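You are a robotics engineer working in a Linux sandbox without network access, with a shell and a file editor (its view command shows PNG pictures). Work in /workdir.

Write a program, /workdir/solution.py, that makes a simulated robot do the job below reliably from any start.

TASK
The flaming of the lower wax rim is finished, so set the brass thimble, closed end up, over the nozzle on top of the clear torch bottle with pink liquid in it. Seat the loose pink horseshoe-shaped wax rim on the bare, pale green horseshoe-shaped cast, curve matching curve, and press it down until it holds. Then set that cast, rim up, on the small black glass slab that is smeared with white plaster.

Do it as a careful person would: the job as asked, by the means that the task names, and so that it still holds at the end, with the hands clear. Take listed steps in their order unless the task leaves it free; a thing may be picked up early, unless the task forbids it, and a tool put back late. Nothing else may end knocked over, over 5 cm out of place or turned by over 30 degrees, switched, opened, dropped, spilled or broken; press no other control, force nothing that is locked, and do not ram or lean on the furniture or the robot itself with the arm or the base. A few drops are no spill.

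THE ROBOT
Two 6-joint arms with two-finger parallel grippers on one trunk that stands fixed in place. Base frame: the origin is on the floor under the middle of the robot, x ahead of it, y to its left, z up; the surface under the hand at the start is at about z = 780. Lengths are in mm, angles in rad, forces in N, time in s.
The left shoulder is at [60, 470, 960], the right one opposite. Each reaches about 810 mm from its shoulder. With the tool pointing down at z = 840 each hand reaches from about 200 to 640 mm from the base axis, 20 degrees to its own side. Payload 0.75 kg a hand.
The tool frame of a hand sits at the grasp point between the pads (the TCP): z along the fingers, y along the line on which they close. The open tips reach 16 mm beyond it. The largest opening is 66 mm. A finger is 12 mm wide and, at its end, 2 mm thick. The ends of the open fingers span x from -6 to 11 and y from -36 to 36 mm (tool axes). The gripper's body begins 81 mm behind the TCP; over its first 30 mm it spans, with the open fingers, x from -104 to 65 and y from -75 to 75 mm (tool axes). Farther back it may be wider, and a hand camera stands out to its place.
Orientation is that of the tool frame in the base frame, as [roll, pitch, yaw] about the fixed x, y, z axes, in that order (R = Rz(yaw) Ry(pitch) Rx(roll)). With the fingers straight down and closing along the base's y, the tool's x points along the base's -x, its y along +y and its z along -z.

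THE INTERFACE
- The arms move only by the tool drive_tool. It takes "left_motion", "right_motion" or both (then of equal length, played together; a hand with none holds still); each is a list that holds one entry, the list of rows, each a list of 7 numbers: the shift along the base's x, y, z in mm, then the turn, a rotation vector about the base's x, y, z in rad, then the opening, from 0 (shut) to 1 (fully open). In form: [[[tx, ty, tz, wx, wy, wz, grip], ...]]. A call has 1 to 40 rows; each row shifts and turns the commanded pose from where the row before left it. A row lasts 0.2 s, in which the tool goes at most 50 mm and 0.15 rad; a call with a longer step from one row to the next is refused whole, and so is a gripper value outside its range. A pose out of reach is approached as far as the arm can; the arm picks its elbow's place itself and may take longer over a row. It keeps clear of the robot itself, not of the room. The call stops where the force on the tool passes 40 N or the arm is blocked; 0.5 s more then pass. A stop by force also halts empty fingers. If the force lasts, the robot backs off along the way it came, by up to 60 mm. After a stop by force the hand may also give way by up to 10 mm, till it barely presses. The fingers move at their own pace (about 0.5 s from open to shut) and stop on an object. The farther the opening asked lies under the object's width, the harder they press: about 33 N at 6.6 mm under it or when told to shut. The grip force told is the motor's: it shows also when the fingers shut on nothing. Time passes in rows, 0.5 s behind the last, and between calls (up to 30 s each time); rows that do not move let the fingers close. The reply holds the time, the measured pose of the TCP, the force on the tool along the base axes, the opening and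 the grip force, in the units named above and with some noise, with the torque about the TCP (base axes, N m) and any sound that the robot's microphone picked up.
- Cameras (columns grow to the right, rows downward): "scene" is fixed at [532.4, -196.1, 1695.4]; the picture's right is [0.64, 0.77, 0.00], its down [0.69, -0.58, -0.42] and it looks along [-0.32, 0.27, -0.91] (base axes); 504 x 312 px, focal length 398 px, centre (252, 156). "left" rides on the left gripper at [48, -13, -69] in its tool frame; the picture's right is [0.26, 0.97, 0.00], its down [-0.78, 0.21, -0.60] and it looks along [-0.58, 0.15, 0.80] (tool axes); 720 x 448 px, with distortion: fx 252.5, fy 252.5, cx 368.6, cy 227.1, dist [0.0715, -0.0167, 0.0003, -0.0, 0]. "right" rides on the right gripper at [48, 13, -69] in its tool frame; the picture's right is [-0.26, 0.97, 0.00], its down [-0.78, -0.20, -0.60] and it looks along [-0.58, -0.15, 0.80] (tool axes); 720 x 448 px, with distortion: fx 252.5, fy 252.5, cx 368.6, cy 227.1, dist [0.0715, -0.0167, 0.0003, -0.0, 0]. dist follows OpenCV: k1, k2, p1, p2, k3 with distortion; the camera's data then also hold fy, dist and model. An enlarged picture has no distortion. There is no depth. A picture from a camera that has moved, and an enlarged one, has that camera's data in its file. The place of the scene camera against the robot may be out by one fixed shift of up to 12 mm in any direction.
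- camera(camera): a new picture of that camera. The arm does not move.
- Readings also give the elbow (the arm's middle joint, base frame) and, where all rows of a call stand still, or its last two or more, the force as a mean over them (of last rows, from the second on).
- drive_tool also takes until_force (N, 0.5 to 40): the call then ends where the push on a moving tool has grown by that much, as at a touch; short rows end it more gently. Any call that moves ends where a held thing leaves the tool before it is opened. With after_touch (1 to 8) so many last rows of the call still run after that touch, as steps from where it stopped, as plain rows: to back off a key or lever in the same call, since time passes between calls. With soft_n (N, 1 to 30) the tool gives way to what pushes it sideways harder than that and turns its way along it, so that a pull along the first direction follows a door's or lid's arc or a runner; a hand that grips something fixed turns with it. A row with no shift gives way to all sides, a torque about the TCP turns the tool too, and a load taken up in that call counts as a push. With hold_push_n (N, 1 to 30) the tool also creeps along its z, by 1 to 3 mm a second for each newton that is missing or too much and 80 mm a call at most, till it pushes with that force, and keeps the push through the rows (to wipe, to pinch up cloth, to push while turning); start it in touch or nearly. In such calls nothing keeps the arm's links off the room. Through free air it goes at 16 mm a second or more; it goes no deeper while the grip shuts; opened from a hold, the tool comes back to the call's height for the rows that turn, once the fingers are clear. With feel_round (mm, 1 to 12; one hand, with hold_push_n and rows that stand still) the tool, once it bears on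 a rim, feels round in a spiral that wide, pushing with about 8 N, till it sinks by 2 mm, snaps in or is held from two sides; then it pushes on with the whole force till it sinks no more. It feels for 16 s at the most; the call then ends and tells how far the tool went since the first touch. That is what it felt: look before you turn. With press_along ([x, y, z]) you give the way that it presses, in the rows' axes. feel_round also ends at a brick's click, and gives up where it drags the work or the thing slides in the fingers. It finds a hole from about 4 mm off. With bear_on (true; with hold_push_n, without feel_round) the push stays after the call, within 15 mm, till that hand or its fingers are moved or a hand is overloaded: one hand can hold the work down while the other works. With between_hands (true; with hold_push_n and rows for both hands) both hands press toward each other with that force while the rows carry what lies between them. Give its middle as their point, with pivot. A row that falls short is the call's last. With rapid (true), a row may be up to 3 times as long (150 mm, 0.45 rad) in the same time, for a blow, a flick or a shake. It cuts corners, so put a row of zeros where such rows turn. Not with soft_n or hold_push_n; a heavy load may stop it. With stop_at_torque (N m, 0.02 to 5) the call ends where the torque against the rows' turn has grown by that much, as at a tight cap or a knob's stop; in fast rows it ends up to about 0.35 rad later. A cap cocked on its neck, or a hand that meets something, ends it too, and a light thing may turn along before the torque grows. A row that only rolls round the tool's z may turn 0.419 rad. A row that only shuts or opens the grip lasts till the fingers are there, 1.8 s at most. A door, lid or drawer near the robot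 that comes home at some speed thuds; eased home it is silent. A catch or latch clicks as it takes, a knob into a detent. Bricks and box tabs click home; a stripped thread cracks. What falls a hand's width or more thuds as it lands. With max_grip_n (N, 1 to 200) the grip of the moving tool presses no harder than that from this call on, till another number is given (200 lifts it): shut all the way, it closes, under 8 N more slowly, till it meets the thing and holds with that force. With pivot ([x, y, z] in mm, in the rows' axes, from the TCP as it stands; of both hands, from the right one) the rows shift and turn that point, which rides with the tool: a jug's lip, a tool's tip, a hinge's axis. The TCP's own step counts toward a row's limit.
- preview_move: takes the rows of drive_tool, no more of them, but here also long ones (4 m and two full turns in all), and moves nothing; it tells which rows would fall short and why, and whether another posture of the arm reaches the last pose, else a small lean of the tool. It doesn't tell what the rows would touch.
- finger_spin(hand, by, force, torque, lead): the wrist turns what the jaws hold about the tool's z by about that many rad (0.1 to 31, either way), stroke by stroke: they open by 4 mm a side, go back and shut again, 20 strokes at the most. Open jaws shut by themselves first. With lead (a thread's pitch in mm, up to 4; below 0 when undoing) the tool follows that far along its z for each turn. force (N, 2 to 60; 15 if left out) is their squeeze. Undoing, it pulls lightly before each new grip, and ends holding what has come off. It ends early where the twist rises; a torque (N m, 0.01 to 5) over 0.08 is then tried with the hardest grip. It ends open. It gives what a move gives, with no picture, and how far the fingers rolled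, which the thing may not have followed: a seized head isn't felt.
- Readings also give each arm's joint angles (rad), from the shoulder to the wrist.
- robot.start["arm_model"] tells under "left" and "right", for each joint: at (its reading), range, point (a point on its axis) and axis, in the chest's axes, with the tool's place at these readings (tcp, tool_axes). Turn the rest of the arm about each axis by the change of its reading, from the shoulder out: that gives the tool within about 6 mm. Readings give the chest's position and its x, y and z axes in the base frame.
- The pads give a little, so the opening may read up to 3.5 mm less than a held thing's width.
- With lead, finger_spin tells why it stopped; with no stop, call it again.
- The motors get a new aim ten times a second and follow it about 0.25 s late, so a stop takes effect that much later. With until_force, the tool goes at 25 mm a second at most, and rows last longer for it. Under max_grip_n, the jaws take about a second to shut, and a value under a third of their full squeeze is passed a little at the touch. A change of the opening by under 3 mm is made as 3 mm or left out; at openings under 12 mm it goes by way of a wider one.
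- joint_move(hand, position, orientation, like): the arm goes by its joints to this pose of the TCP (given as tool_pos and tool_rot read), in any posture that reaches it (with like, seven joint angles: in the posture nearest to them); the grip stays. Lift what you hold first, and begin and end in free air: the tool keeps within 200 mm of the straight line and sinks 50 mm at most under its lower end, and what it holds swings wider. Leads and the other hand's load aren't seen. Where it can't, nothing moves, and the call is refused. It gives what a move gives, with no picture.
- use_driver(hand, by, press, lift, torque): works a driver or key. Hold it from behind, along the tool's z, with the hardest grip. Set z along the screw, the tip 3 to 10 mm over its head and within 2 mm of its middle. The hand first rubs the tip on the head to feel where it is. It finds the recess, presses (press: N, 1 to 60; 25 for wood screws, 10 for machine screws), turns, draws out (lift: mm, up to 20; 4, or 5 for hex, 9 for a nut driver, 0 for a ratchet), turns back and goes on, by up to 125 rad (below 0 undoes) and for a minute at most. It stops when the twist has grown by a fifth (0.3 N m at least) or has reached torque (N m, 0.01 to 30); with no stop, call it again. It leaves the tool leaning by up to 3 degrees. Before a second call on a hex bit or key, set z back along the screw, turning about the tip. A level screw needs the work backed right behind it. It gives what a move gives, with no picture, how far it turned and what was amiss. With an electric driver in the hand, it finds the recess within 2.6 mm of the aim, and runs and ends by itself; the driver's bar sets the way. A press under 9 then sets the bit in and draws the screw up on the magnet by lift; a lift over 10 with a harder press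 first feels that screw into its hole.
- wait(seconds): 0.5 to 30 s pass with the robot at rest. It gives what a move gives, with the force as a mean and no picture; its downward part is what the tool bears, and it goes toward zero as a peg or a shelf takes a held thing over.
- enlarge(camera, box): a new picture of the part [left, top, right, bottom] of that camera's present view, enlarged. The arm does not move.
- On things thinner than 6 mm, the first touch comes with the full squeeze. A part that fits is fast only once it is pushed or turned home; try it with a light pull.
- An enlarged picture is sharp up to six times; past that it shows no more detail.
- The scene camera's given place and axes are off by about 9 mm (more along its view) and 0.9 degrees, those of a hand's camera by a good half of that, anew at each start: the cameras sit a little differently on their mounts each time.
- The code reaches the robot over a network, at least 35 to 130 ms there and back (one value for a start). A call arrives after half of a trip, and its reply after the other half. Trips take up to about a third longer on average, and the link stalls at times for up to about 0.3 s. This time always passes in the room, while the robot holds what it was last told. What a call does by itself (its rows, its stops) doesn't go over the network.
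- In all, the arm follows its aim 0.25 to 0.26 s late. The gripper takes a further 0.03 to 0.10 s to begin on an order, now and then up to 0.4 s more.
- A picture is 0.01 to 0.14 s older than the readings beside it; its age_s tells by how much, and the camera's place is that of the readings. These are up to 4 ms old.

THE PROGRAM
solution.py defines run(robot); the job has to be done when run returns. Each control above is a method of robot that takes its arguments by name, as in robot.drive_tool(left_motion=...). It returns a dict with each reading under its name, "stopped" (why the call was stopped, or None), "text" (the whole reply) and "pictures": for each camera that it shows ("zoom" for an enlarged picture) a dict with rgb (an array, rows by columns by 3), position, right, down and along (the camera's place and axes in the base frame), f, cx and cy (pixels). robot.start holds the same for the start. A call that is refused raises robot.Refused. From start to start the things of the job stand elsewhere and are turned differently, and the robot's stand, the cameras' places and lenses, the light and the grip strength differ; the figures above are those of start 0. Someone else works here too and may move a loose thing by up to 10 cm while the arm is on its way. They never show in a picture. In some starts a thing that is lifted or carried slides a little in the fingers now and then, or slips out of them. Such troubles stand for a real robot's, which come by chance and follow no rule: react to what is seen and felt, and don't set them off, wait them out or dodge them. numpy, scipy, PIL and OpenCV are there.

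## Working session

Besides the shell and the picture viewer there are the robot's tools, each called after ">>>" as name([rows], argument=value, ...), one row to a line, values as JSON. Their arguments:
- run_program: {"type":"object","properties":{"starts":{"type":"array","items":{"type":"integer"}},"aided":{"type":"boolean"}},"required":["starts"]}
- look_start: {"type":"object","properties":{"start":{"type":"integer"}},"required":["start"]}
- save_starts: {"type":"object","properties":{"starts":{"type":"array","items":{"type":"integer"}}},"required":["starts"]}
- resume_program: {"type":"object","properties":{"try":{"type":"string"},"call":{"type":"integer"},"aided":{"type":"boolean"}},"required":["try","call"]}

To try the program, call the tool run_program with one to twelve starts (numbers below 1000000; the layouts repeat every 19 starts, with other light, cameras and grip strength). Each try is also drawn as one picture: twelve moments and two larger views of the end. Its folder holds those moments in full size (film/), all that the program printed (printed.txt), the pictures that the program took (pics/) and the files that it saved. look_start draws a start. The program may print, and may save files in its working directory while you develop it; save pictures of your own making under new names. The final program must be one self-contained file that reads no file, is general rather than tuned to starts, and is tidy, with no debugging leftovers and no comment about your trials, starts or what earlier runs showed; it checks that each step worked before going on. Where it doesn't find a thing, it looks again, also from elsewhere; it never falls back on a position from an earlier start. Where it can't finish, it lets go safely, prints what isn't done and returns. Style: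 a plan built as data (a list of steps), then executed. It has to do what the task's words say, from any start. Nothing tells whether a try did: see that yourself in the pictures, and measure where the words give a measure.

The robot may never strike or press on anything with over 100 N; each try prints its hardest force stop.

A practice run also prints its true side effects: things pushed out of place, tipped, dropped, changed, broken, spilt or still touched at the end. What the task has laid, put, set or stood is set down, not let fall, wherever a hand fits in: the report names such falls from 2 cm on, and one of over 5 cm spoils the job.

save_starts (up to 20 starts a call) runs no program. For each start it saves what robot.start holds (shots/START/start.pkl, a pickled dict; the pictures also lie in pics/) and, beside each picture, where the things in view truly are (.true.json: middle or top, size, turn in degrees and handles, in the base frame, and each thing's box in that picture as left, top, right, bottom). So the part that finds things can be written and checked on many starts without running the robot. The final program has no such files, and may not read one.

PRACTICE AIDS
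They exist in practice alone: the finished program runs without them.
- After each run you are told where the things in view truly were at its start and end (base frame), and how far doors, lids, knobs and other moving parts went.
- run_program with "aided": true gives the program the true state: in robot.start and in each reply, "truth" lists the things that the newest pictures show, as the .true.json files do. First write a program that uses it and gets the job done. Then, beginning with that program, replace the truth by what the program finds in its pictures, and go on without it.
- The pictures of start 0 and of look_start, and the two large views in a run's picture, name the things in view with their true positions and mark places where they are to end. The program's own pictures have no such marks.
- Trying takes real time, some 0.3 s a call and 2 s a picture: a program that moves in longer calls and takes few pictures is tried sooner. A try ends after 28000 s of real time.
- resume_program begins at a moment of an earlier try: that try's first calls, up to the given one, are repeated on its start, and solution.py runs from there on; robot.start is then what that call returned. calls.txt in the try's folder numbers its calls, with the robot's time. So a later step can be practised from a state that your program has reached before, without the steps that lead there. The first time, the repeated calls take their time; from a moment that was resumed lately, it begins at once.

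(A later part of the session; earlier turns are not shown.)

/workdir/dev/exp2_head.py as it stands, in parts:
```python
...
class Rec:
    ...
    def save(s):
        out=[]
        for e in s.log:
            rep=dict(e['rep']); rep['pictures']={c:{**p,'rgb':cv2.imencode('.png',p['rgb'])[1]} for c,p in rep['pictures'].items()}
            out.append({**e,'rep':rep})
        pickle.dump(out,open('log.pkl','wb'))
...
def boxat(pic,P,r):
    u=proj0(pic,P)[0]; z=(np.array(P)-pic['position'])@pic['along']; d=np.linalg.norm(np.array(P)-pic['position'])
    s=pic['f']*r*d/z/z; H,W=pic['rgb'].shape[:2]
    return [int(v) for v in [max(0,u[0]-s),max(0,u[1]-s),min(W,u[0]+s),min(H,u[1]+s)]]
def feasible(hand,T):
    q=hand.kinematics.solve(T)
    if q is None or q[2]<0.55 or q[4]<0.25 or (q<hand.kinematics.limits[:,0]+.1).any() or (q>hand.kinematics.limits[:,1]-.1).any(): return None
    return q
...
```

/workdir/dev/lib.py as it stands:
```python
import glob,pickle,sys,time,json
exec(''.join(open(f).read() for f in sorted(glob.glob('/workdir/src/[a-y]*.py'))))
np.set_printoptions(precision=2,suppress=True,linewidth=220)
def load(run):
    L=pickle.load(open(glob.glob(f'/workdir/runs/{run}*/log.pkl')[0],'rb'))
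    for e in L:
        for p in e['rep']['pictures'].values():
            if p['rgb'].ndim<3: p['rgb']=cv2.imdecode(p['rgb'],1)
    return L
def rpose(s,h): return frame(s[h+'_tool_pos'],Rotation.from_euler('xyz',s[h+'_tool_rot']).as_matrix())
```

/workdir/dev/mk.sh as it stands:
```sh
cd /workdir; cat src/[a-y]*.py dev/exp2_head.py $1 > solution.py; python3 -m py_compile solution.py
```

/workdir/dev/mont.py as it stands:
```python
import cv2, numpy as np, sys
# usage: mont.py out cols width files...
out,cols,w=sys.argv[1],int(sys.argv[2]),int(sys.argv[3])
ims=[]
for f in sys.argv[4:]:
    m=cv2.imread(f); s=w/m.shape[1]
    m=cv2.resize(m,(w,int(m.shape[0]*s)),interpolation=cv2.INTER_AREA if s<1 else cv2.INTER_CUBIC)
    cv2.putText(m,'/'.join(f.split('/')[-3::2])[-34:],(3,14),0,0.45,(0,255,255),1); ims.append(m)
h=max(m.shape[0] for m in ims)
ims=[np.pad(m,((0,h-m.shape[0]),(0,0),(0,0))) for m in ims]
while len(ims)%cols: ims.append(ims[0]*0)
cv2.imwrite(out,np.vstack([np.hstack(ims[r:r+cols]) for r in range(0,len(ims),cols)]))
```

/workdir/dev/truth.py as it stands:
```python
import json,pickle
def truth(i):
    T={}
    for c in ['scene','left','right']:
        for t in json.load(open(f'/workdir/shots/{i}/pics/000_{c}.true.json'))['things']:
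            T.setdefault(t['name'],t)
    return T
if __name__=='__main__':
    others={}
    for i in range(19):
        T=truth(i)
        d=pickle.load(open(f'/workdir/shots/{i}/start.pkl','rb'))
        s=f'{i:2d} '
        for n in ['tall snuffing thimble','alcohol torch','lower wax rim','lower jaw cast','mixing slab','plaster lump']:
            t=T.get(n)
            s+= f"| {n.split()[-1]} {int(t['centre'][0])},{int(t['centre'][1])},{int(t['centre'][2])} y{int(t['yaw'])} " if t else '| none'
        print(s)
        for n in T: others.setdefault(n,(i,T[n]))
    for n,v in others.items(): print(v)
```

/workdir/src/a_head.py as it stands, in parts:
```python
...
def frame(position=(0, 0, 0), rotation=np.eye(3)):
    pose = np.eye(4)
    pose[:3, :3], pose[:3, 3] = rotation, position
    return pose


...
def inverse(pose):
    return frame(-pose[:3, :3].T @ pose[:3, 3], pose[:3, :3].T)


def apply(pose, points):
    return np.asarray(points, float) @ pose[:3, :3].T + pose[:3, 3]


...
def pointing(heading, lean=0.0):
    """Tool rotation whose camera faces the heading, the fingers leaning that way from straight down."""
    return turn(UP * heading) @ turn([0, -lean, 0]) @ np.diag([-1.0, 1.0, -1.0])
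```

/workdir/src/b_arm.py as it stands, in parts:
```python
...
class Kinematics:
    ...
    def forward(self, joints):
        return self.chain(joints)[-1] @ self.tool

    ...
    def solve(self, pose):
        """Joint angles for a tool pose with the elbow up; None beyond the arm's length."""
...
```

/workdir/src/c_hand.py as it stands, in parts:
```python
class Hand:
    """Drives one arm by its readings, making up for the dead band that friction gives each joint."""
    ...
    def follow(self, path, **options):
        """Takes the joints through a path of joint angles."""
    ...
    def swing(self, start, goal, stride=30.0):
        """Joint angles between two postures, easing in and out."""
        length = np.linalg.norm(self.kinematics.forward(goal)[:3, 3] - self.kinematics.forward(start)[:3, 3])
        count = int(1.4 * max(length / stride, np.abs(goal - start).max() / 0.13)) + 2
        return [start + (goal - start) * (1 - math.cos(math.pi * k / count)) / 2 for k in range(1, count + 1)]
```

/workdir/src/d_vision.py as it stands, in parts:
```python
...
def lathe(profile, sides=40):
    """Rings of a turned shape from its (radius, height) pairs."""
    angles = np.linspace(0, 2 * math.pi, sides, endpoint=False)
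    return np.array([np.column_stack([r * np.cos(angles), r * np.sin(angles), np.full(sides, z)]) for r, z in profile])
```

```bash
cd /workdir && cat dev/fitfinger.py dev/errfit.py dev/e4.py; python3 dev/truth.py | cut -c1-260
```

```text
from lib import *
def undist(p,z=2,box=(170,90,560,330)):
    K=np.array([[p['f'],0,p['cx']-.5],[0,p['fy'],p['cy']-.5],[0,0,1]]); cx=(p['cx']-box[0])*z; cy=(p['cy']-box[1])*z
    K2=np.array([[p['f']*z,0,cx-.5],[0,p['f']*z,cy-.5],[0,0,1]])
    m=cv2.initUndistortRectifyMap(K,p['dist'],None,K2,((box[2]-box[0])*z,(box[3]-box[1])*z),cv2.CV_32FC1)
    return {**p,'rgb':cv2.remap(p['rgb'],*m,cv2.INTER_CUBIC),'f':p['f']*z,'cx':cx,'cy':cy}
def tubes(p,w=66):
    out=[]
    for s in (1,-1):
        out.append(np.array([[(x0,s*(w/2+y0),z),(x1,s*(w/2+y0),z),(x1b,s*(w/2+y1),z),(x0b,s*(w/2+y1),z)] for (x0,x1,x0b,x1b,y0,y1),z in ((p[:6],p[12]),(p[6:12],-14))]))
    return out
p0=np.array([-6,6,-6,6,0,2, -16,16,-16,16,0,14,16.]); sig=np.array([1,1,1,1,.3,.5,4,4,4,4,.5,3,.3])
if __name__=='__main__':
  pics=[];poses=[]
  for i in range(19):
    d=pickle.load(open(f'/workdir/shots/{i}/start.pkl','rb'))
    for h in ('left','right'):
        c=Picture(undist(d['pictures'][h])); pics.append(c); poses.append(inverse(c.pose)@rpose(d,h))
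  prior=[T.copy() for T in poses]
  print('mount nominal spread',np.std([inverse(T)[:3,3] for T in poses[::2]],0),np.mean([inverse(T)[:3,3] for T in poses[::2]],0),np.mean([inverse(T)[:3,3] for T in poses[1::2]],0))
  tones=[-100*np.log(c.rgb.mean(2)+8) for c in pics]; p=p0.copy()
  verts=lambda p: np.vstack([np.vstack([t.reshape(-1,3),t[0].mean(0),t[-1].mean(0)]) for t in tubes(p)])
  for it,reach in enumerate([50,40,30,20,20,14,10,8,6,6,6,6]):
    S=Solid(*tubes(p)); V=verts(p); dV=np.array([(verts(p+1e-4*e)-V)/1e-4 for e in np.eye(len(p))])
    N=len(p)+6*len(pics); H=np.zeros((N,N)); g=np.zeros(N); stats=[]
    for k,(c,T) in enumerate(zip(pics,poses)):
        X,n=S.outline(c,T,None,1.0); e,sh=S.last; ok=X[:,2]>-12; X,n,e,sh=X[ok],n[ok],e[ok],sh[ok]
        P=apply(T,X); u=c.project(P); off,stren=find_edges(tones[k],u,n,reach); r=off*P[:,2]/c.focal
        G=np.column_stack([n,-(n*P[:,:2]).sum(1)/P[:,2]])@T[:3,:3]
        J=np.column_stack([np.einsum('pnk,nk->np',dV[:,e[:,0]]*(1-sh)+dV[:,e[:,1]]*sh,G),G,np.cross(X,G)])
        w=(stren>10)/(1+(r/max(0.25,reach*0.04))**2)/0.3**2/4
        idx=np.r_[:len(p),len(p)+6*k+np.arange(6)]
        H[np.ix_(idx,idx)]+=J.T@(J*w[:,None]); g[idx]+=J.T@(w*r)
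        d=difference(inverse(T)@prior[k]); W=1/np.r_[[3.]*3,[.006]*3]**2
        H[idx[-6:],idx[-6:]]+=W; g[idx[-6:]]+=W*d; stats.append(np.sqrt(np.mean(r[stren>10].clip(-1,1)**2)))
    i=np.arange(len(p)); H[i,i]+=1/sig**2; g[i]+=(p0-p)/sig**2
    d=np.linalg.solve(H,g); p+=d[:len(p)]; poses=[T@small(d[len(p)+6*k:len(p)+6*k+6]) for k,T in enumerate(poses)]
  print(p,np.array(stats))
  E=np.array([difference(prior[k]@inverse(T)) for k,T in enumerate(poses)])*[1,1,1,57,57,57]
  print('cam-frame mount err mean',E[::2].mean(0),E[1::2].mean(0),'sd',E.std(0),'start10 left',E[20])
  S=Solid(*tubes(p)); out=[]
  for k,(c,T) in list(enumerate(zip(pics,poses)))[:12]:
    im=(255*(c.rgb[...,::-1].clip(0)/255)**.6).astype('u1').copy(); X,n=S.outline(c,T,None,1.5)
    for a in c.project(apply(T,X)): cv2.circle(im,tuple((a*8).astype(int)),10,(0,0,255),-1,cv2.LINE_AA,3)
    out.append(cv2.resize(im,None,fx=.6,fy=.6,interpolation=cv2.INTER_AREA))
  cv2.imwrite('/workdir/dev/m.png',np.vstack([np.hstack(out[r:r+3]) for r in range(0,9,3)]))
from lib import *
from scipy.optimize import least_squares
from fitshape import *
A=pickle.load(open('/workdir/runs/005_start10/log.pkl','rb')); B=load('006')
sh=pickle.load(open('/workdir/dev/shapes.pkl','rb'))
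s0=B[0]['rep']; K=Kinematics(s0['arm_model']['left'],np.array([0,0,960.]))
def statesA(t):
    out=[];prev=None;cur=None
    for e in A:
        if e['kind']=='move' and e['h']=='left': prev,cur=cur,e
        if e['kind']=='pic' and e['tag']==t and e['box'] is not None: out.append((rpose(cur['rep'],'left'),rpose(prev['rep'],'left'),e['rep']['pictures']['zoom']))
    return out
def statesB(t):
    out=[];prev=None;cur=None
    for e in B:
        if e['f']=='drive_tool' and 'left_motion' in e['k']: prev,cur=cur,e
        if e['f']=='enlarge' and e['tag']==t: out.append((rpose(cur['rep'],'left'),rpose(prev['rep'],'left'),e['rep']['pictures']['zoom']))
    return out
obs=[]
for name,St,S in (('rim',statesA('rim')+statesB('rim'),Solid(*rim_tubes(sh['rim'][0]))),('cast',statesA('cast'),Solid(*cast_tubes(sh['cast'][0])))):
    for (T,Tp,z),M in zip(St,sh[name][1]):
        c=Picture(z); X,n=S.outline(c,M,fingermask(c),1.0); P=apply(M,X)
        G=np.column_stack([n,-(n*P[:,:2]).sum(1)/P[:,2]])@M[:3,:3]; Jm=np.column_stack([G,np.cross(X,G)])
        Lc=np.linalg.cholesky(Jm.T@Jm/.3**2/12).T
        q=K.solve(T); obs.append(dict(name=name,q=q,sense=np.sign(q-K.solve(Tp)),T=T,mount=inverse(T)@c.pose,M=M,L=Lc))
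print(np.std([difference(inverse(obs[0]['mount'])@o['mount']) for o in obs],0), obs[0]['mount'])
print('meas sd',np.sqrt(np.diag(np.linalg.inv(obs[3]['L'].T@obs[3]['L'])))*[1,1,1,57,57,57])
def grav(q):
    ch=K.chain(q); ax=np.array([l[:3,:3]@a for l,a in zip(ch,K.axes)]); pt=np.array([apply(l,a) for l,a in zip(ch,K.points)]); T=K.forward(q)
    ms=[(1,.9,(pt[1]+pt[2])/2),(2,.8,(pt[2]+pt[4])/2),(5,.8,apply(T,[-10,0,-110]))]
    return np.array([sum(m*9.81*np.cross(c-pt[j],-UP)@ax[j]/1000 for l,m,c in ms if l>=j) for j in range(6)])
for o in obs: o['g']=grav(o['q'])
true={'rim':upright(344,20,780,-math.pi/2),'cast':upright(318,251,780,math.radians(-17))}
def model(use):
    def res(x,show=False):
        b,mt,cp,bl,bg,ob,sc,gain,base=x[:6],x[6:12],x[12:18],x[18:24],x[24:30],x[30:42].reshape(2,6),x[42:44],x[44:50],x[50:56]
        r=[];E=[]
        for o in obs:
            k=int(o['name']=='cast')
            dq=b+cp*o['g']+bl*o['sense']+bg*np.tanh(o['g']/.1)+gain*(o['q']-[.8,.3,1.9,0,1,0])
            Tt=small(base)@K.forward(o['q']+dq)@inverse(K.forward(o['q']))@o['T']
            cam=Tt@o['mount']@small(mt); M=o['M'].copy(); M[:3,3]*=1+sc[k]
            d=difference(inverse(M)@inverse(cam)@true[o['name']]@small(ob[k]))
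            C=np.linalg.inv(o['L'].T@o['L'])+np.diag([.4]*3+[.002]*3)**2
            r.append(np.linalg.solve(np.linalg.cholesky(C),d)); E.append(np.r_[d,Tt[:3,3]-o['T'][:3,3],turn_vector(Tt[:3,:3]@o['T'][:3,:3].T)])
        e=1e-6
        sig=np.r_[[.04]*6,[4]*3,[.01]*3,[.02 if 'c' in use else e]*6,[.02 if 'b' in use else e]*6,[.02 if 'g' in use else e]*6,[1,1,.5,.01,.01,.03,3,3,.5,.01,.01,.1],[.02]*2,[.02 if 'k' in use else e]*6,[5 if 'B' in use else e]*3,[.01 if 'B' in use else e]*3]
        if show: return np.array(E),np.array(r)
        return np.r_[np.ravel(r),x/sig]
    x=least_squares(res,np.zeros(56),x_scale='jac',max_nfev=15).x; E,r=res(x,True)
    print(use,'chi',np.sqrt(np.mean(r**2)).round(2),'rms',np.sqrt((E[:,:6]**2).mean(0))*[1,1,1,57,57,57],'tcp err',E[:,6:].mean(0)*[1,1,1,57,57,57],E[:,6:].std(0)*[1,1,1,57,57,57])
    print('   b',x[:6]*1000,'mount',x[6:12]*[1,1,1,57,57,57],'scale%',x[42:44]*100)
    print('   c',x[12:18]*1000,'bl',x[18:24]*1000,'bg',x[24:30]*1000,'gain',x[44:50]*1000,'\n   obj',x[30:42]*([1,1,1,57,57,57]*2))
for u in ['','c','b','cb','cbg','cbgkB']: model(u)
def run(robot):
    rb=Rec(robot); L=Hand(rb,'left')
    def rows(tag,rs,**k):
        rb.tag=tag; rb.drive_tool(left_motion=[[[float(v) for v in r] for r in rs]],**k)
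    rows('go',[[8,10,-20,0,0,0,1]]*8)
    for i in range(5): rows('zero',[[0,0,0,0,0,0,1]])
    for i in range(6): rows('tinyrot',[[0,0,0,0,0,1e-4,1]])
    for i in range(6): rows('tinyshift',[[0,0,.01,0,0,0,1]])
    for i in range(6): rows('down+tinyrot',[[0,0,-2,0,0,1e-4,1]])
    for i in range(6): rows('down',[[0,0,-2,0,0,0,1]])
    for i in range(6): rows('yaw.01',[[0,0,0,0,0,.01,1]])
    for i in range(6): rows('pitch.01',[[0,0,0,0,-.01,0,1]])
    for i in range(6): rows('yawbig',[[0,0,0,0,0,.12*(-1)**i,1]]*10)
    for i in range(6): rows('pitchbig',[[0,0,0,0,-.1*(-1)**i,0,1]]*4)
    for i in range(6): rows('xbig',[[20*(-1)**i,0,0,0,0,0,1]]*4)
    for i in range(6): rows('grip',[[0,0,0,0,0,0,i%2]]*2)
    rows('out',[[10,-10,0,0,0,0,1]]*6)
    for i in range(4): rows('grip',[[0,0,0,0,0,0,i%2]]*2)
    rows('out',[[3,-3,0,0,0,0,1]]*4)
    for i in range(4): rows('griphalf',[[0,0,0,0,0,0,.5+.5*(i%2)]]*2)
    rb.save()
 0 | thimble 325,-228,797 y-35 | torch 473,-75,843 y21 | rim 344,20,790 y-90 | cast 295,145,791 y-15 | slab 476,79,782 y144 | lump 434,79,789 y147 
 1 | thimble 406,-63,797 y179 | torch 523,46,843 y26 | rim 394,70,790 y-90 | cast 321,214,791 y102 | slab 527,168,782 y-154 | lump 507,130,789 y-151 
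 2 | thimble 437,7,797 y104 | torch 351,-140,843 y95 | rim 344,20,790 y-90 | cast 334,252,791 y36 | slab 468,109,782 y80 | lump 449,147,789 y83 
 3 | thimble 314,-157,797 y-54 | torch 441,-11,843 y86 | rim 344,20,790 y-90 | cast 347,173,791 y-15 | slab 490,117,782 y-38 | lump 532,115,789 y-35 
 4 | thimble 381,-140,797 y137 | torch 442,-58,843 y113 | rim 344,20,790 y-90 | cast 359,186,791 y-112 | slab 509,83,782 y101 | lump 478,112,789 y104 
 5 | thimble 251,-69,797 y-23 | torch 466,-72,843 y-44 | rim 344,70,790 y-90 | cast 287,270,791 y-82 | slab 474,124,782 y29 | lump 491,163,789 y32 
 6 | thimble 279,17,797 y-81 | torch 480,-85,843 y-172 | rim 344,20,790 y-90 | cast 362,164,791 y142 | slab 505,125,782 y33 | lump 520,164,789 y36 
 7 | thimble 319,-154,797 y-77 | torch 406,-32,843 y-10 | rim 394,70,790 y-90 | cast 404,286,791 y50 | slab 518,140,782 y68 | lump 507,181,789 y71 
 8 | thimble 340,-263,797 y153 | torch 406,-211,843 y79 | rim 344,-30,790 y-90 | cast 302,124,791 y140 | slab 496,133,782 y-96 | lump 518,96,789 y-93 
 9 | thimble 275,-106,797 y-94 | torch 426,-127,843 y-96 | rim 344,20,790 y-90 | cast 336,253,791 y-27 | slab 482,77,782 y146 | lump 440,75,789 y149 
10 | thimble 372,-84,797 y132 | torch 401,-193,843 y62 | rim 344,20,790 y-90 | cast 318,251,791 y-13 | slab 469,158,782 y137 | lump 427,163,789 y140 
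11 | thimble 340,-172,797 y47 | torch 427,-108,843 y-47 | rim 344,20,790 y-90 | cast 421,217,791 y177 | slab 484,62,782 y-120 | lump 489,20,789 y-117 
12 | thimble 260,-71,797 y81 | torch 392,-57,843 y95 | rim 344,20,790 y-90 | cast 443,250,791 y152 | slab 463,56,782 y-5 | lump 499,78,789 y-2 
13 | thimble 322,-180,797 y17 | torch 377,-87,843 y-92 | rim 344,20,790 y-90 | cast 330,115,791 y-54 | slab 469,171,782 y-160 | lump 446,136,789 y-157 
14 | thimble 470,-19,797 y86 | torch 444,-166,843 y-126 | rim 394,20,790 y-90 | cast 409,276,791 y-53 | slab 500,129,782 y172 | lump 463,109,789 y175 
15 | thimble 251,-9,797 y176 | torch 425,-67,843 y145 | rim 344,20,790 y-90 | cast 372,218,791 y69 | slab 478,86,782 y-13 | lump 517,103,789 y-10 
16 | thimble 451,-207,797 y-119 | torch 480,-110,843 y72 | rim 344,-30,790 y-90 | cast 285,114,791 y-67 | slab 498,76,782 y24 | lump 519,113,789 y27 
17 | thimble 267,-206,797 y-113 | torch 467,-126,843 y-41 | rim 344,-30,790 y-90 | cast 326,81,791 y-128 | slab 508,73,782 y105 | lump 475,99,789 y108 
18 | thimble 254,46,797 y32 | torch 447,-186,843 y89 | rim 344,20,790 y-90 | cast 284,136,791 y18 | slab 461,71,782 y1 | lump 495,96,789 y4 
(0, {'name': 'tall snuffing thimble', 'centre': [325.0, -228.0, 797.0], 'size': [30.0, 29.0, 34.0], 'yaw': -35.0, 'tilt': 0, 'foot_top_z': [780.0, 814.0], 'box': [172, 262, 188, 278]})
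(0, {'name': 'torch head', 'centre': [473.0, -75.0, 916.0], 'size': [34.0, 33.0, 44.0], 'yaw': 21.0, 'tilt': 0, 'foot_top_z': [894.0, 939.0], 'box': [272, 259, 289, 278]})
(0, {'name': 'lower jaw cast', 'centre': [295.0, 145.0, 791.0], 'size': [72.0, 70.0, 21.0], 'yaw': -15.0, 'tilt': 0, 'foot_top_z': [780.0, 801.0], 'box': [280, 145, 311, 172]})
(0, {'name': 'mixing slab', 'centre': [476.0, 79.0, 782.0], 'size': [125.0, 95.0, 5.0], 'yaw': 144.0, 'tilt': 0, 'foot_top_z': [780.0, 785.0], 'box': [302, 205, 351, 262]})
(0, {'name': 'lower wax rim', 'centre': [344.0, 20.0, 790.0], 'size': [65.0, 51.0, 21.0], 'yaw': -90.0, 'tilt': 0, 'foot_top_z': [780.0, 801.0], 'box': [259, 197, 284, 223]})
(0, {'name': 'alcohol torch', 'centre': [473.0, -75.0, 843.0], 'size': [54.0, 53.0, 126.0], 'yaw': 21.0, 'tilt': 0, 'foot_top_z': [780.0, 906.0], 'box': [265, 257, 293, 289]})
(0, {'name': 'plaster lump', 'centre': [434.0, 79.0, 789.0], 'size': [48.0, 28.0, 9.0], 'yaw': 147.0, 'tilt': 0, 'foot_top_z': [785.0, 794.0], 'box': [307, 209, 320, 228]})
(0, {'name': 'hot rim plate', 'centre': [570.0, -134.0, 789.0], 'size': [202.0, 75.0, 18.0], 'yaw': -87.0, 'tilt': 0, 'foot_top_z': [780.0, 798.0], 'box': [280, 283, 333, 312]})
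(2, {'name': 'wax stick', 'centre': [679.0, 243.0, 785.0], 'size': [43.0, 12.0, 9.0], 'yaw': -117.0, 'tilt': 0, 'foot_top_z': [781.0, 790.0], 'box': [463, 264, 484, 274]})
(2, {'name': 'wax spatula', 'centre': [684.0, 280.0, 790.0], 'size': [136.0, 6.0, 6.0], 'yaw': -130.0, 'tilt': 19, 'foot_top_z': [778.0, 802.0], 'box': [455, 258, 504, 262]})
(5, {'name': 'sponge', 'centre': [555.0, -300.0, 796.0], 'corners': [[591.0, -340.0, 783.0], [578.0, -251.0, 783.0], [519.0, -260.0, 797.0], [532.0, -349.0, 809.0]], 'top_z': 812.0, 'box': [57, 142, 103, 186]})
```

View /workdir/start0/pics/000_scene.png

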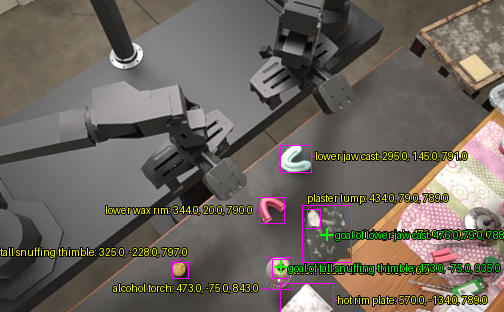

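View /workdir/dev/fit_cast.png

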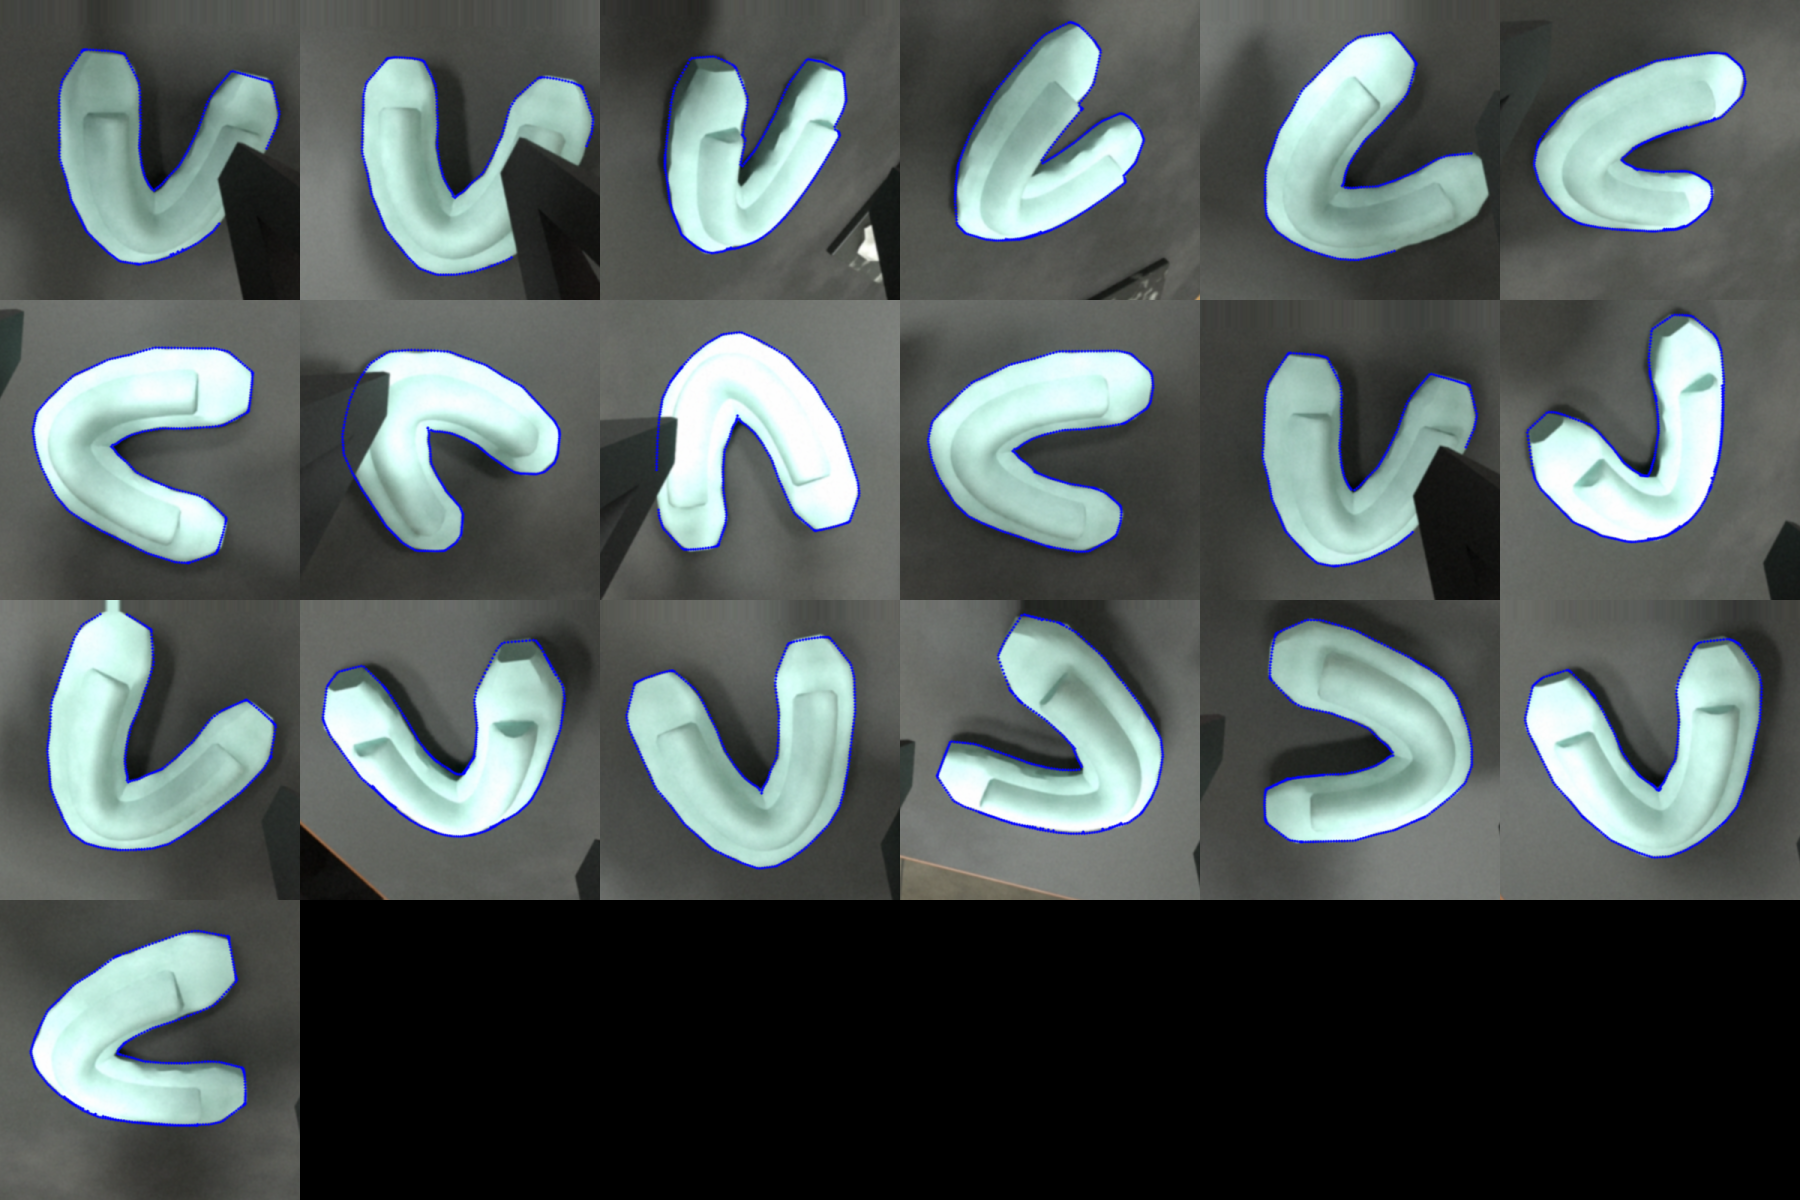

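View /workdir/dev/fit_rim.png

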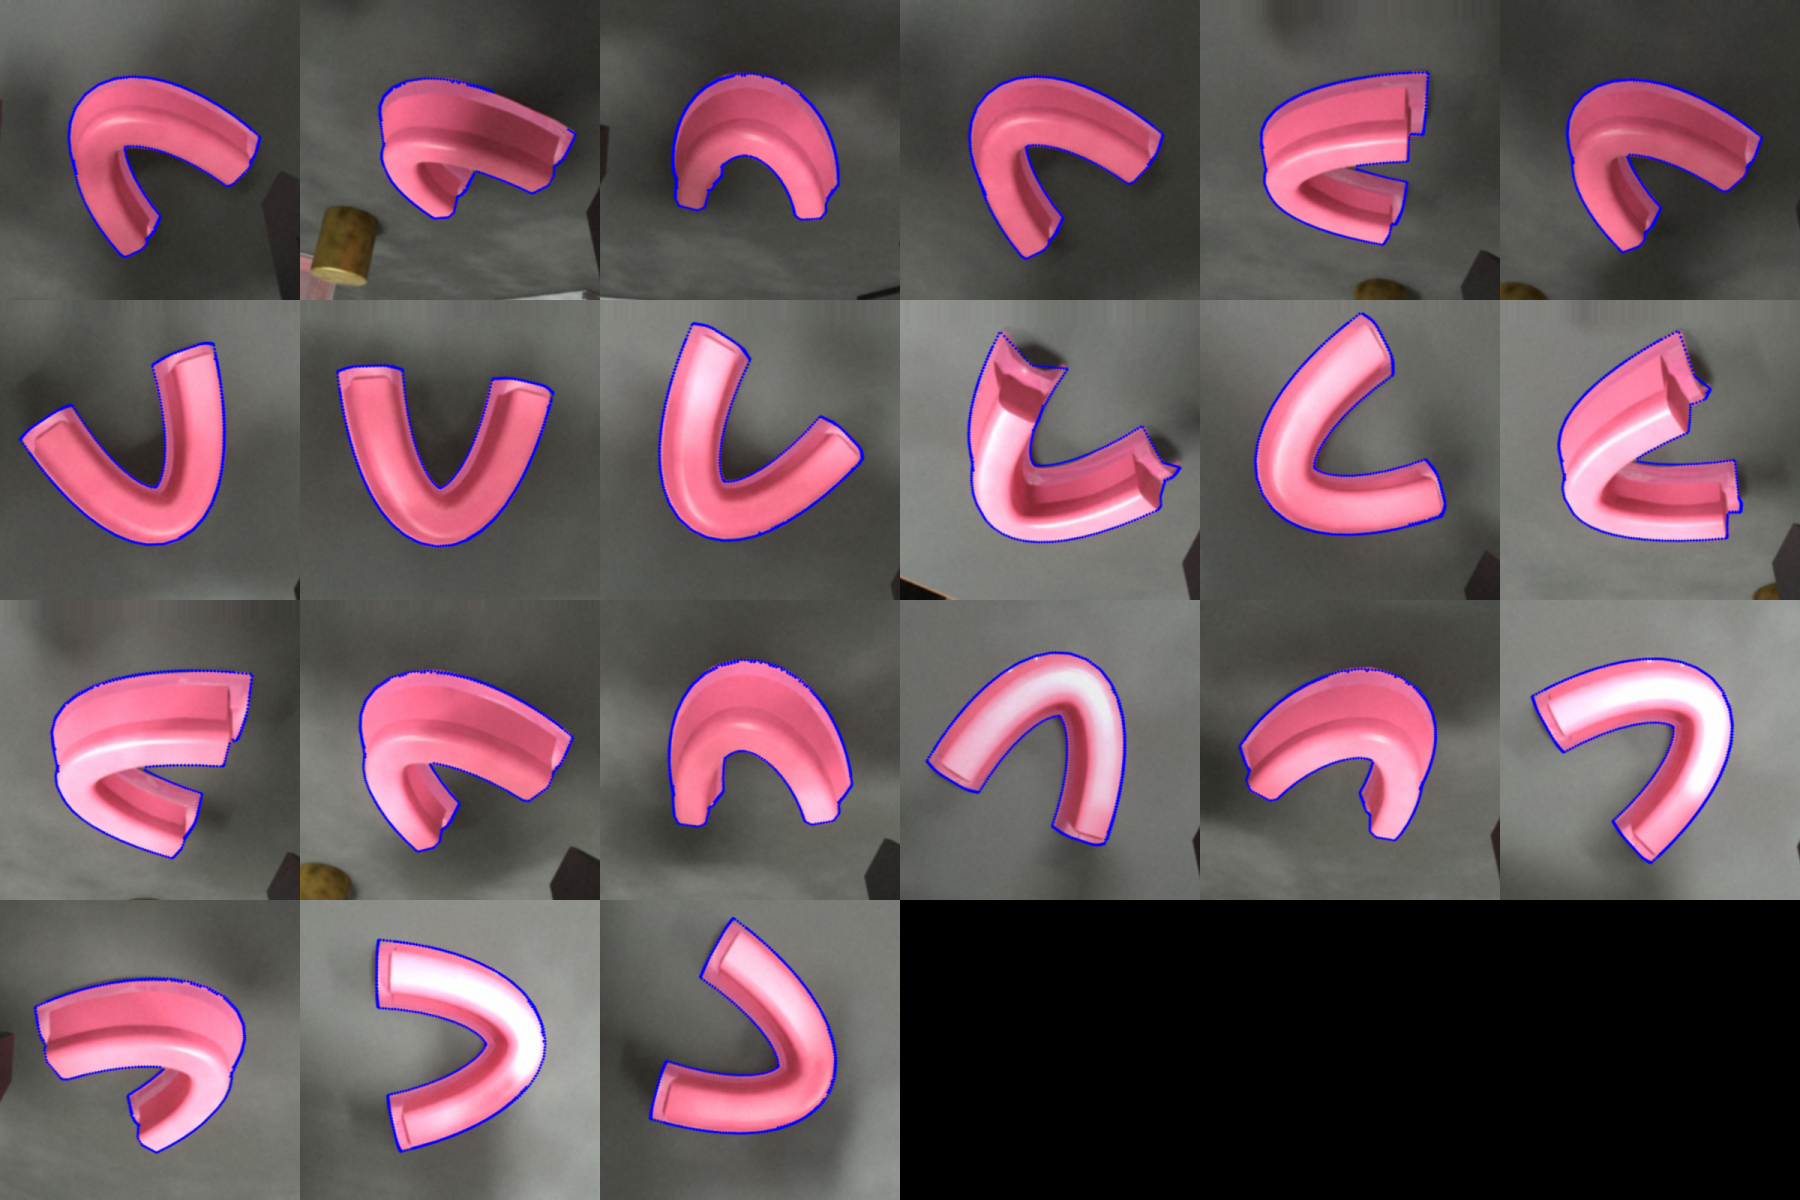

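```bash
cd /workdir/dev && cat > v1.py <<'E'
from lib import *
B=load('006')
ims=[e['rep']['pictures']['zoom']['rgb'][...,::-1] for e in B if e['f']=='enlarge' and e['tag']=='torch']
ims=[cv2.resize(m,None,fx=400/max(m.shape[:2]),fy=400/max(m.shape[:2]),interpolation=cv2.INTER_AREA) for m in ims][:8]
ims=[np.pad(m,((0,400-m.shape[0]),(0,400-m.shape[1]),(0,0))) for m in ims]
cv2.imwrite('m.png',np.vstack([np.hstack(ims[:4]),np.hstack(ims[4:8])]))
s=B[0]['rep']; print(s['arm_model']['left']['range']); print(s.keys()); print(B[3]['rep'].keys())
E
python3 v1.py; python3 mont.py m2.png 3 600 ../shots/{1,4,8}/pics/000_left.png ../shots/{1,4,8}/pics/000_right.png ../shots/{1,4,8}/pics/000_scene.png
```

```text
[[-3.05433, 3.05433], [-1.81514, 1.22173], [0.0, 0.0], [0.03491, 3.10669], [-3.05433, 3.05433], [-1.8326, 2.19911], [-3.05433, 3.05433]]
dict_keys(['stopped', 'text', 'clock', 'left_tool_pos', 'left_tool_rot', 'left_wrist_force', 'left_torque', 'left_grip_width', 'left_finger_force', 'left_joint angles', 'left_elbow', 'right_tool_pos', 'right_tool_rot', 'right_wrist_force', 'right_torque', 'right_grip_width', 'right_finger_force', 'right_joint angles', 'right_elbow', 'chest position', 'chest axes', 'pictures', 'arm_model'])
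dict_keys(['stopped', 'text', 'clock', 'left_tool_pos', 'left_tool_rot', 'left_wrist_force', 'left_torque', 'left_grip_width', 'left_finger_force', 'left_joint angles', 'left_elbow', 'right_tool_pos', 'right_tool_rot', 'right_wrist_force', 'right_torque', 'right_grip_width', 'right_finger_force', 'right_joint angles', 'right_elbow', "left joints allow a turn about the tool's z of", 'chest position', 'chest axes', 'pictures'])
```

View /workdir/dev/m.png

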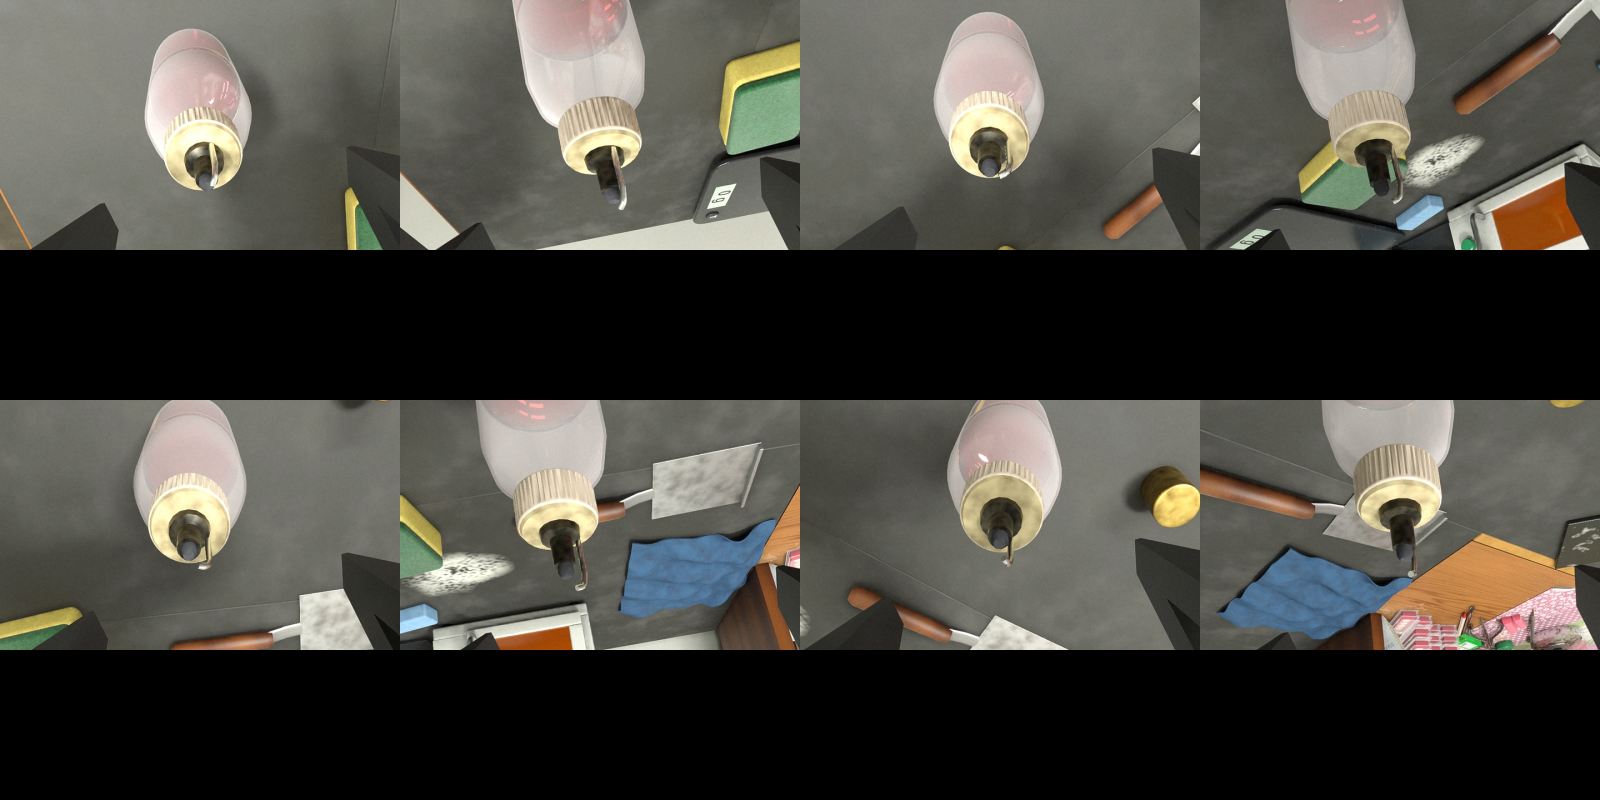

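View /workdir/dev/m2.png

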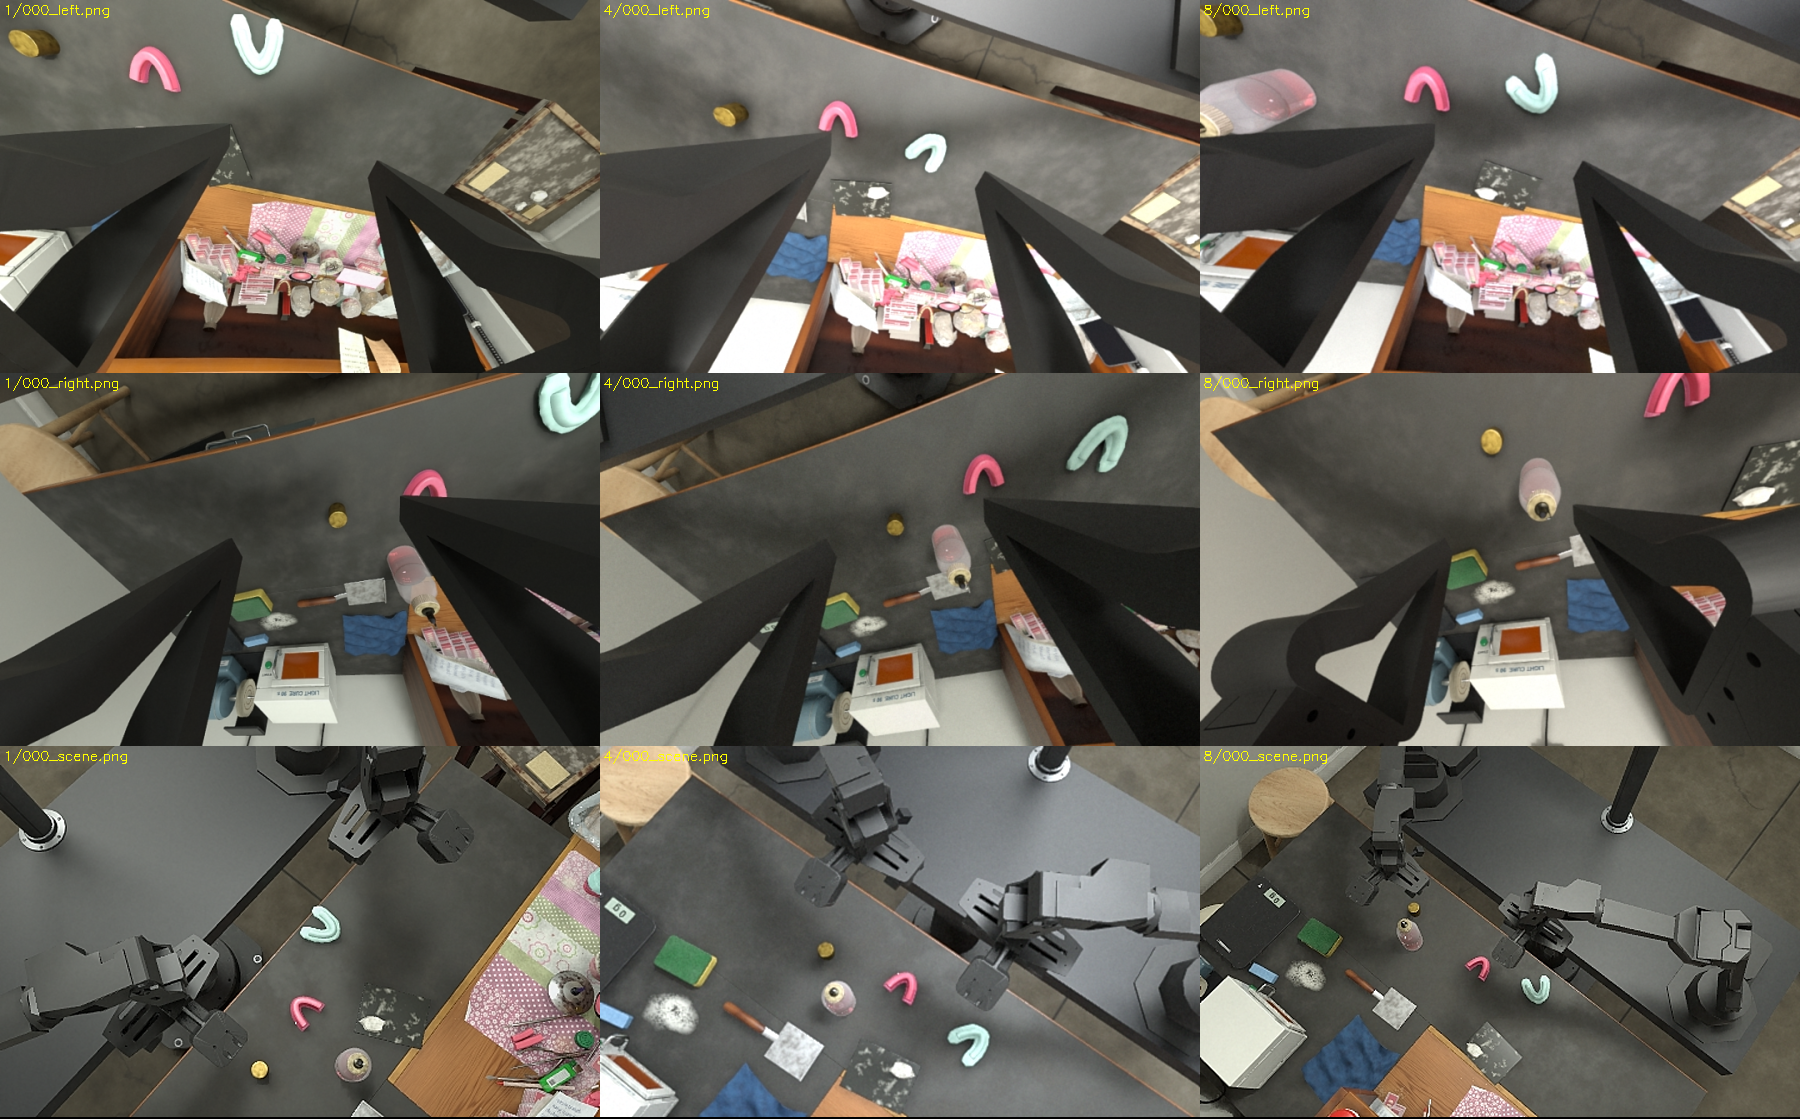

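```bash
cd /workdir/dev && python3 - <<'E'
import pickle,numpy as np
np.set_printoptions(precision=2,suppress=True,linewidth=200)
s=pickle.load(open('shapes.pkl','rb'))
p=s['rim'][0]; print(p[:11]); print(p[11:27].reshape(-1,2).tolist()); print(p[27:].reshape(-1,2).round(1).tolist())
p=s['cast'][0]; print(p[:17]); print(p[17:37].reshape(-1,2).round(1).tolist()); print(p[37:49].reshape(-1,2).round(1).tolist()); print(p[49:].reshape(-1,2).T)
E
cat > e5.py <<'E'
BODY = np.array([[(-28, -76, -110), (28, 76, -62)], [(-36, -36, -230), (36, 36, -110)],
                 [(-110, -30, -132), (-30, 30, -81)], [(28, -25, -90), (65, 25, -60)],[(-28,-63,-62),(28,63,-20)],[(-18,-50,-20),(18,50,16)]], float)
def clear(T,cloud):
    P=apply(inverse(T),cloud)[:,None]
    return np.linalg.norm(np.maximum(np.maximum(BODY[:,0]-P,P-BODY[:,1]),0),axis=2).min()
def run(robot):
    rb=Rec(robot); H={s:Hand(rb,s) for s in ('left','right')}
    T={}
    def upd(rep):
        for t in rep.get('truth',[]): T[t['name']]=t
    upd(robot.start)
    def cloud():
        c=T['alcohol torch']['centre']
        return lathe([(27,780),(27,820),(27,850),(27,880),(17,910),(10,940)],8).reshape(-1,3)+[c[0],c[1],0]
    def safe(h,path): return min(clear(h.kinematics.forward(q),cloud()) for q in path)>30
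    def go(h,q):
        for up in (0,.1,.2,.3,.4,.5):
            a,b=h.joints-[0,up,0,0,0,0],q-[0,up,0,0,0,0]
            path=(h.swing(h.joints,a) if up else [])+h.swing(a,b)+(h.swing(b,q) if up else [])
            if safe(h,path):
                if not h.follow(path): print('STOP',h.reply['stopped'])
                return True
        print('no way'); return False
    def park(s): 
        sg=1 if s=='left' else -1
        go(H[s],H[s].kinematics.solve(frame((230,330*sg,1050),pointing(-sg*.6))))
    def shot(s,name,r):
        rep=rb.camera(camera=s); upd(rep)
        C=np.array(T[name]['centre'])
        if name=='alcohol torch': C[2]=875
        b=boxat(rep['pictures'][s],C,r)
        if b[2]-b[0]>20 and b[3]-b[1]>20: rb.enlarge(camera=s,box=b)
    rng=np.random.default_rng(int(abs(robot.start['left_tool_pos'][2])*10))
    def visit(s,name,z,r,heights):
        h=H[s]
        for k,up in enumerate(heights):
            C=np.array(T[name]['centre']); az=math.atan2(*(C-h.kinematics.shoulder)[1::-1])
            for tries in range(200):
                R=pointing(az+rng.uniform(-1,1)*(0.6 if name=='alcohol torch' else 1.6),rng.uniform(0,.6))
                P=frame((C[0],C[1],z+up),R); q=feasible(h,P)
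                if q is not None and q[2]>.8 and clear(P,cloud())>32: break
            else: print('skip',name); continue
            rb.tag=name
            if go(h,q): shot(s,name,r+up*.15)
    rb.tag='park'; park('left')
    s='right' if T['alcohol torch']['centre'][1]<10 else 'left'
    visit('right','tall snuffing thimble',810,35,(120,50,45))
    if s=='right': visit(s,'alcohol torch',940,65,(90,55,55))
    rb.tag='park'; park('right')
    if s=='left': visit(s,'alcohol torch',940,65,(90,55,55))
    visit('left','lower wax rim',800,48,(120,50,45))
    visit('left','lower jaw cast',800,52,(120,50,45))
    visit('left','mixing slab',800,85,(150,90))
    rb.tag='park'; park('left')
    rb.tag='scene'; pic=rb.camera(camera='scene')['pictures']['scene']
    for C in ([400,-110,800],[400,150,800]): rb.enlarge(camera='scene',box=boxat(pic,C,200))
    rb.save()
E
cd .. && bash dev/mk.sh dev/e5.py
```

```text
[ 30.11  -6.92 -16.81  45.21  -3.91   0.94   0.03  -0.03   0.03   0.34   0.59]
[[8.870546061391417, 1.573739238193973], [4.939035328864, 14.052908348323111], [5.191276360118843, 17.41669325409931], [3.344009322028593, 20.432643247879696], [-3.533034027477057, 20.984947107939586], [-5.698853047740332, 19.24474392089564], [-6.069499016382312, 14.04786567231511], [-6.0884960432004975, 5.0002639819706145]]
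[[8.9, 0.9], [5.9, 5.0], [2.9, 7.2], [-2.5, 7.1], [-6.6, 5.5], [-9.6, -0.0], [-4.9, 6.6], [4.4, 6.6]]
[ 27.88  -4.74 -16.72  34.9    7.51   1.11   1.04  -0.01   0.     0.51   0.72   0.13   0.92   0.99  -0.02   0.95   0.  ]
[[8.1, 0.0], [10.9, 4.4], [12.7, 8.6], [11.2, 11.6], [5.0, 15.2], [-5.0, 15.0], [-10.7, 11.8], [-12.3, 8.7], [-10.6, 3.7], [-8.2, 0.1]]
[[6.0, 15.0], [6.3, 16.8], [1.9, 20.5], [-1.9, 20.9], [-4.9, 18.7], [-5.9, 15.0]]
[[-0.12  0.45  0.3   0.31  0.83 -0.27 -0.27 -0.86 -0.54 -0.92 -0.43  0.78  0.68 -0.11 -0.37 -0.27  0.55  1.09  0.56  0.18  0.02  0.52  0.1  -0.11 -0.83]
 [-0.44 -0.63 -0.74 -0.04 -0.42 -0.1   0.23  0.78  1.21  0.64  0.06  0.11  0.06 -0.04  0.06  0.19  0.57  0.23  0.14 -1.01 -0.95 -0.81  0.11  0.16  1.2 ]]
```

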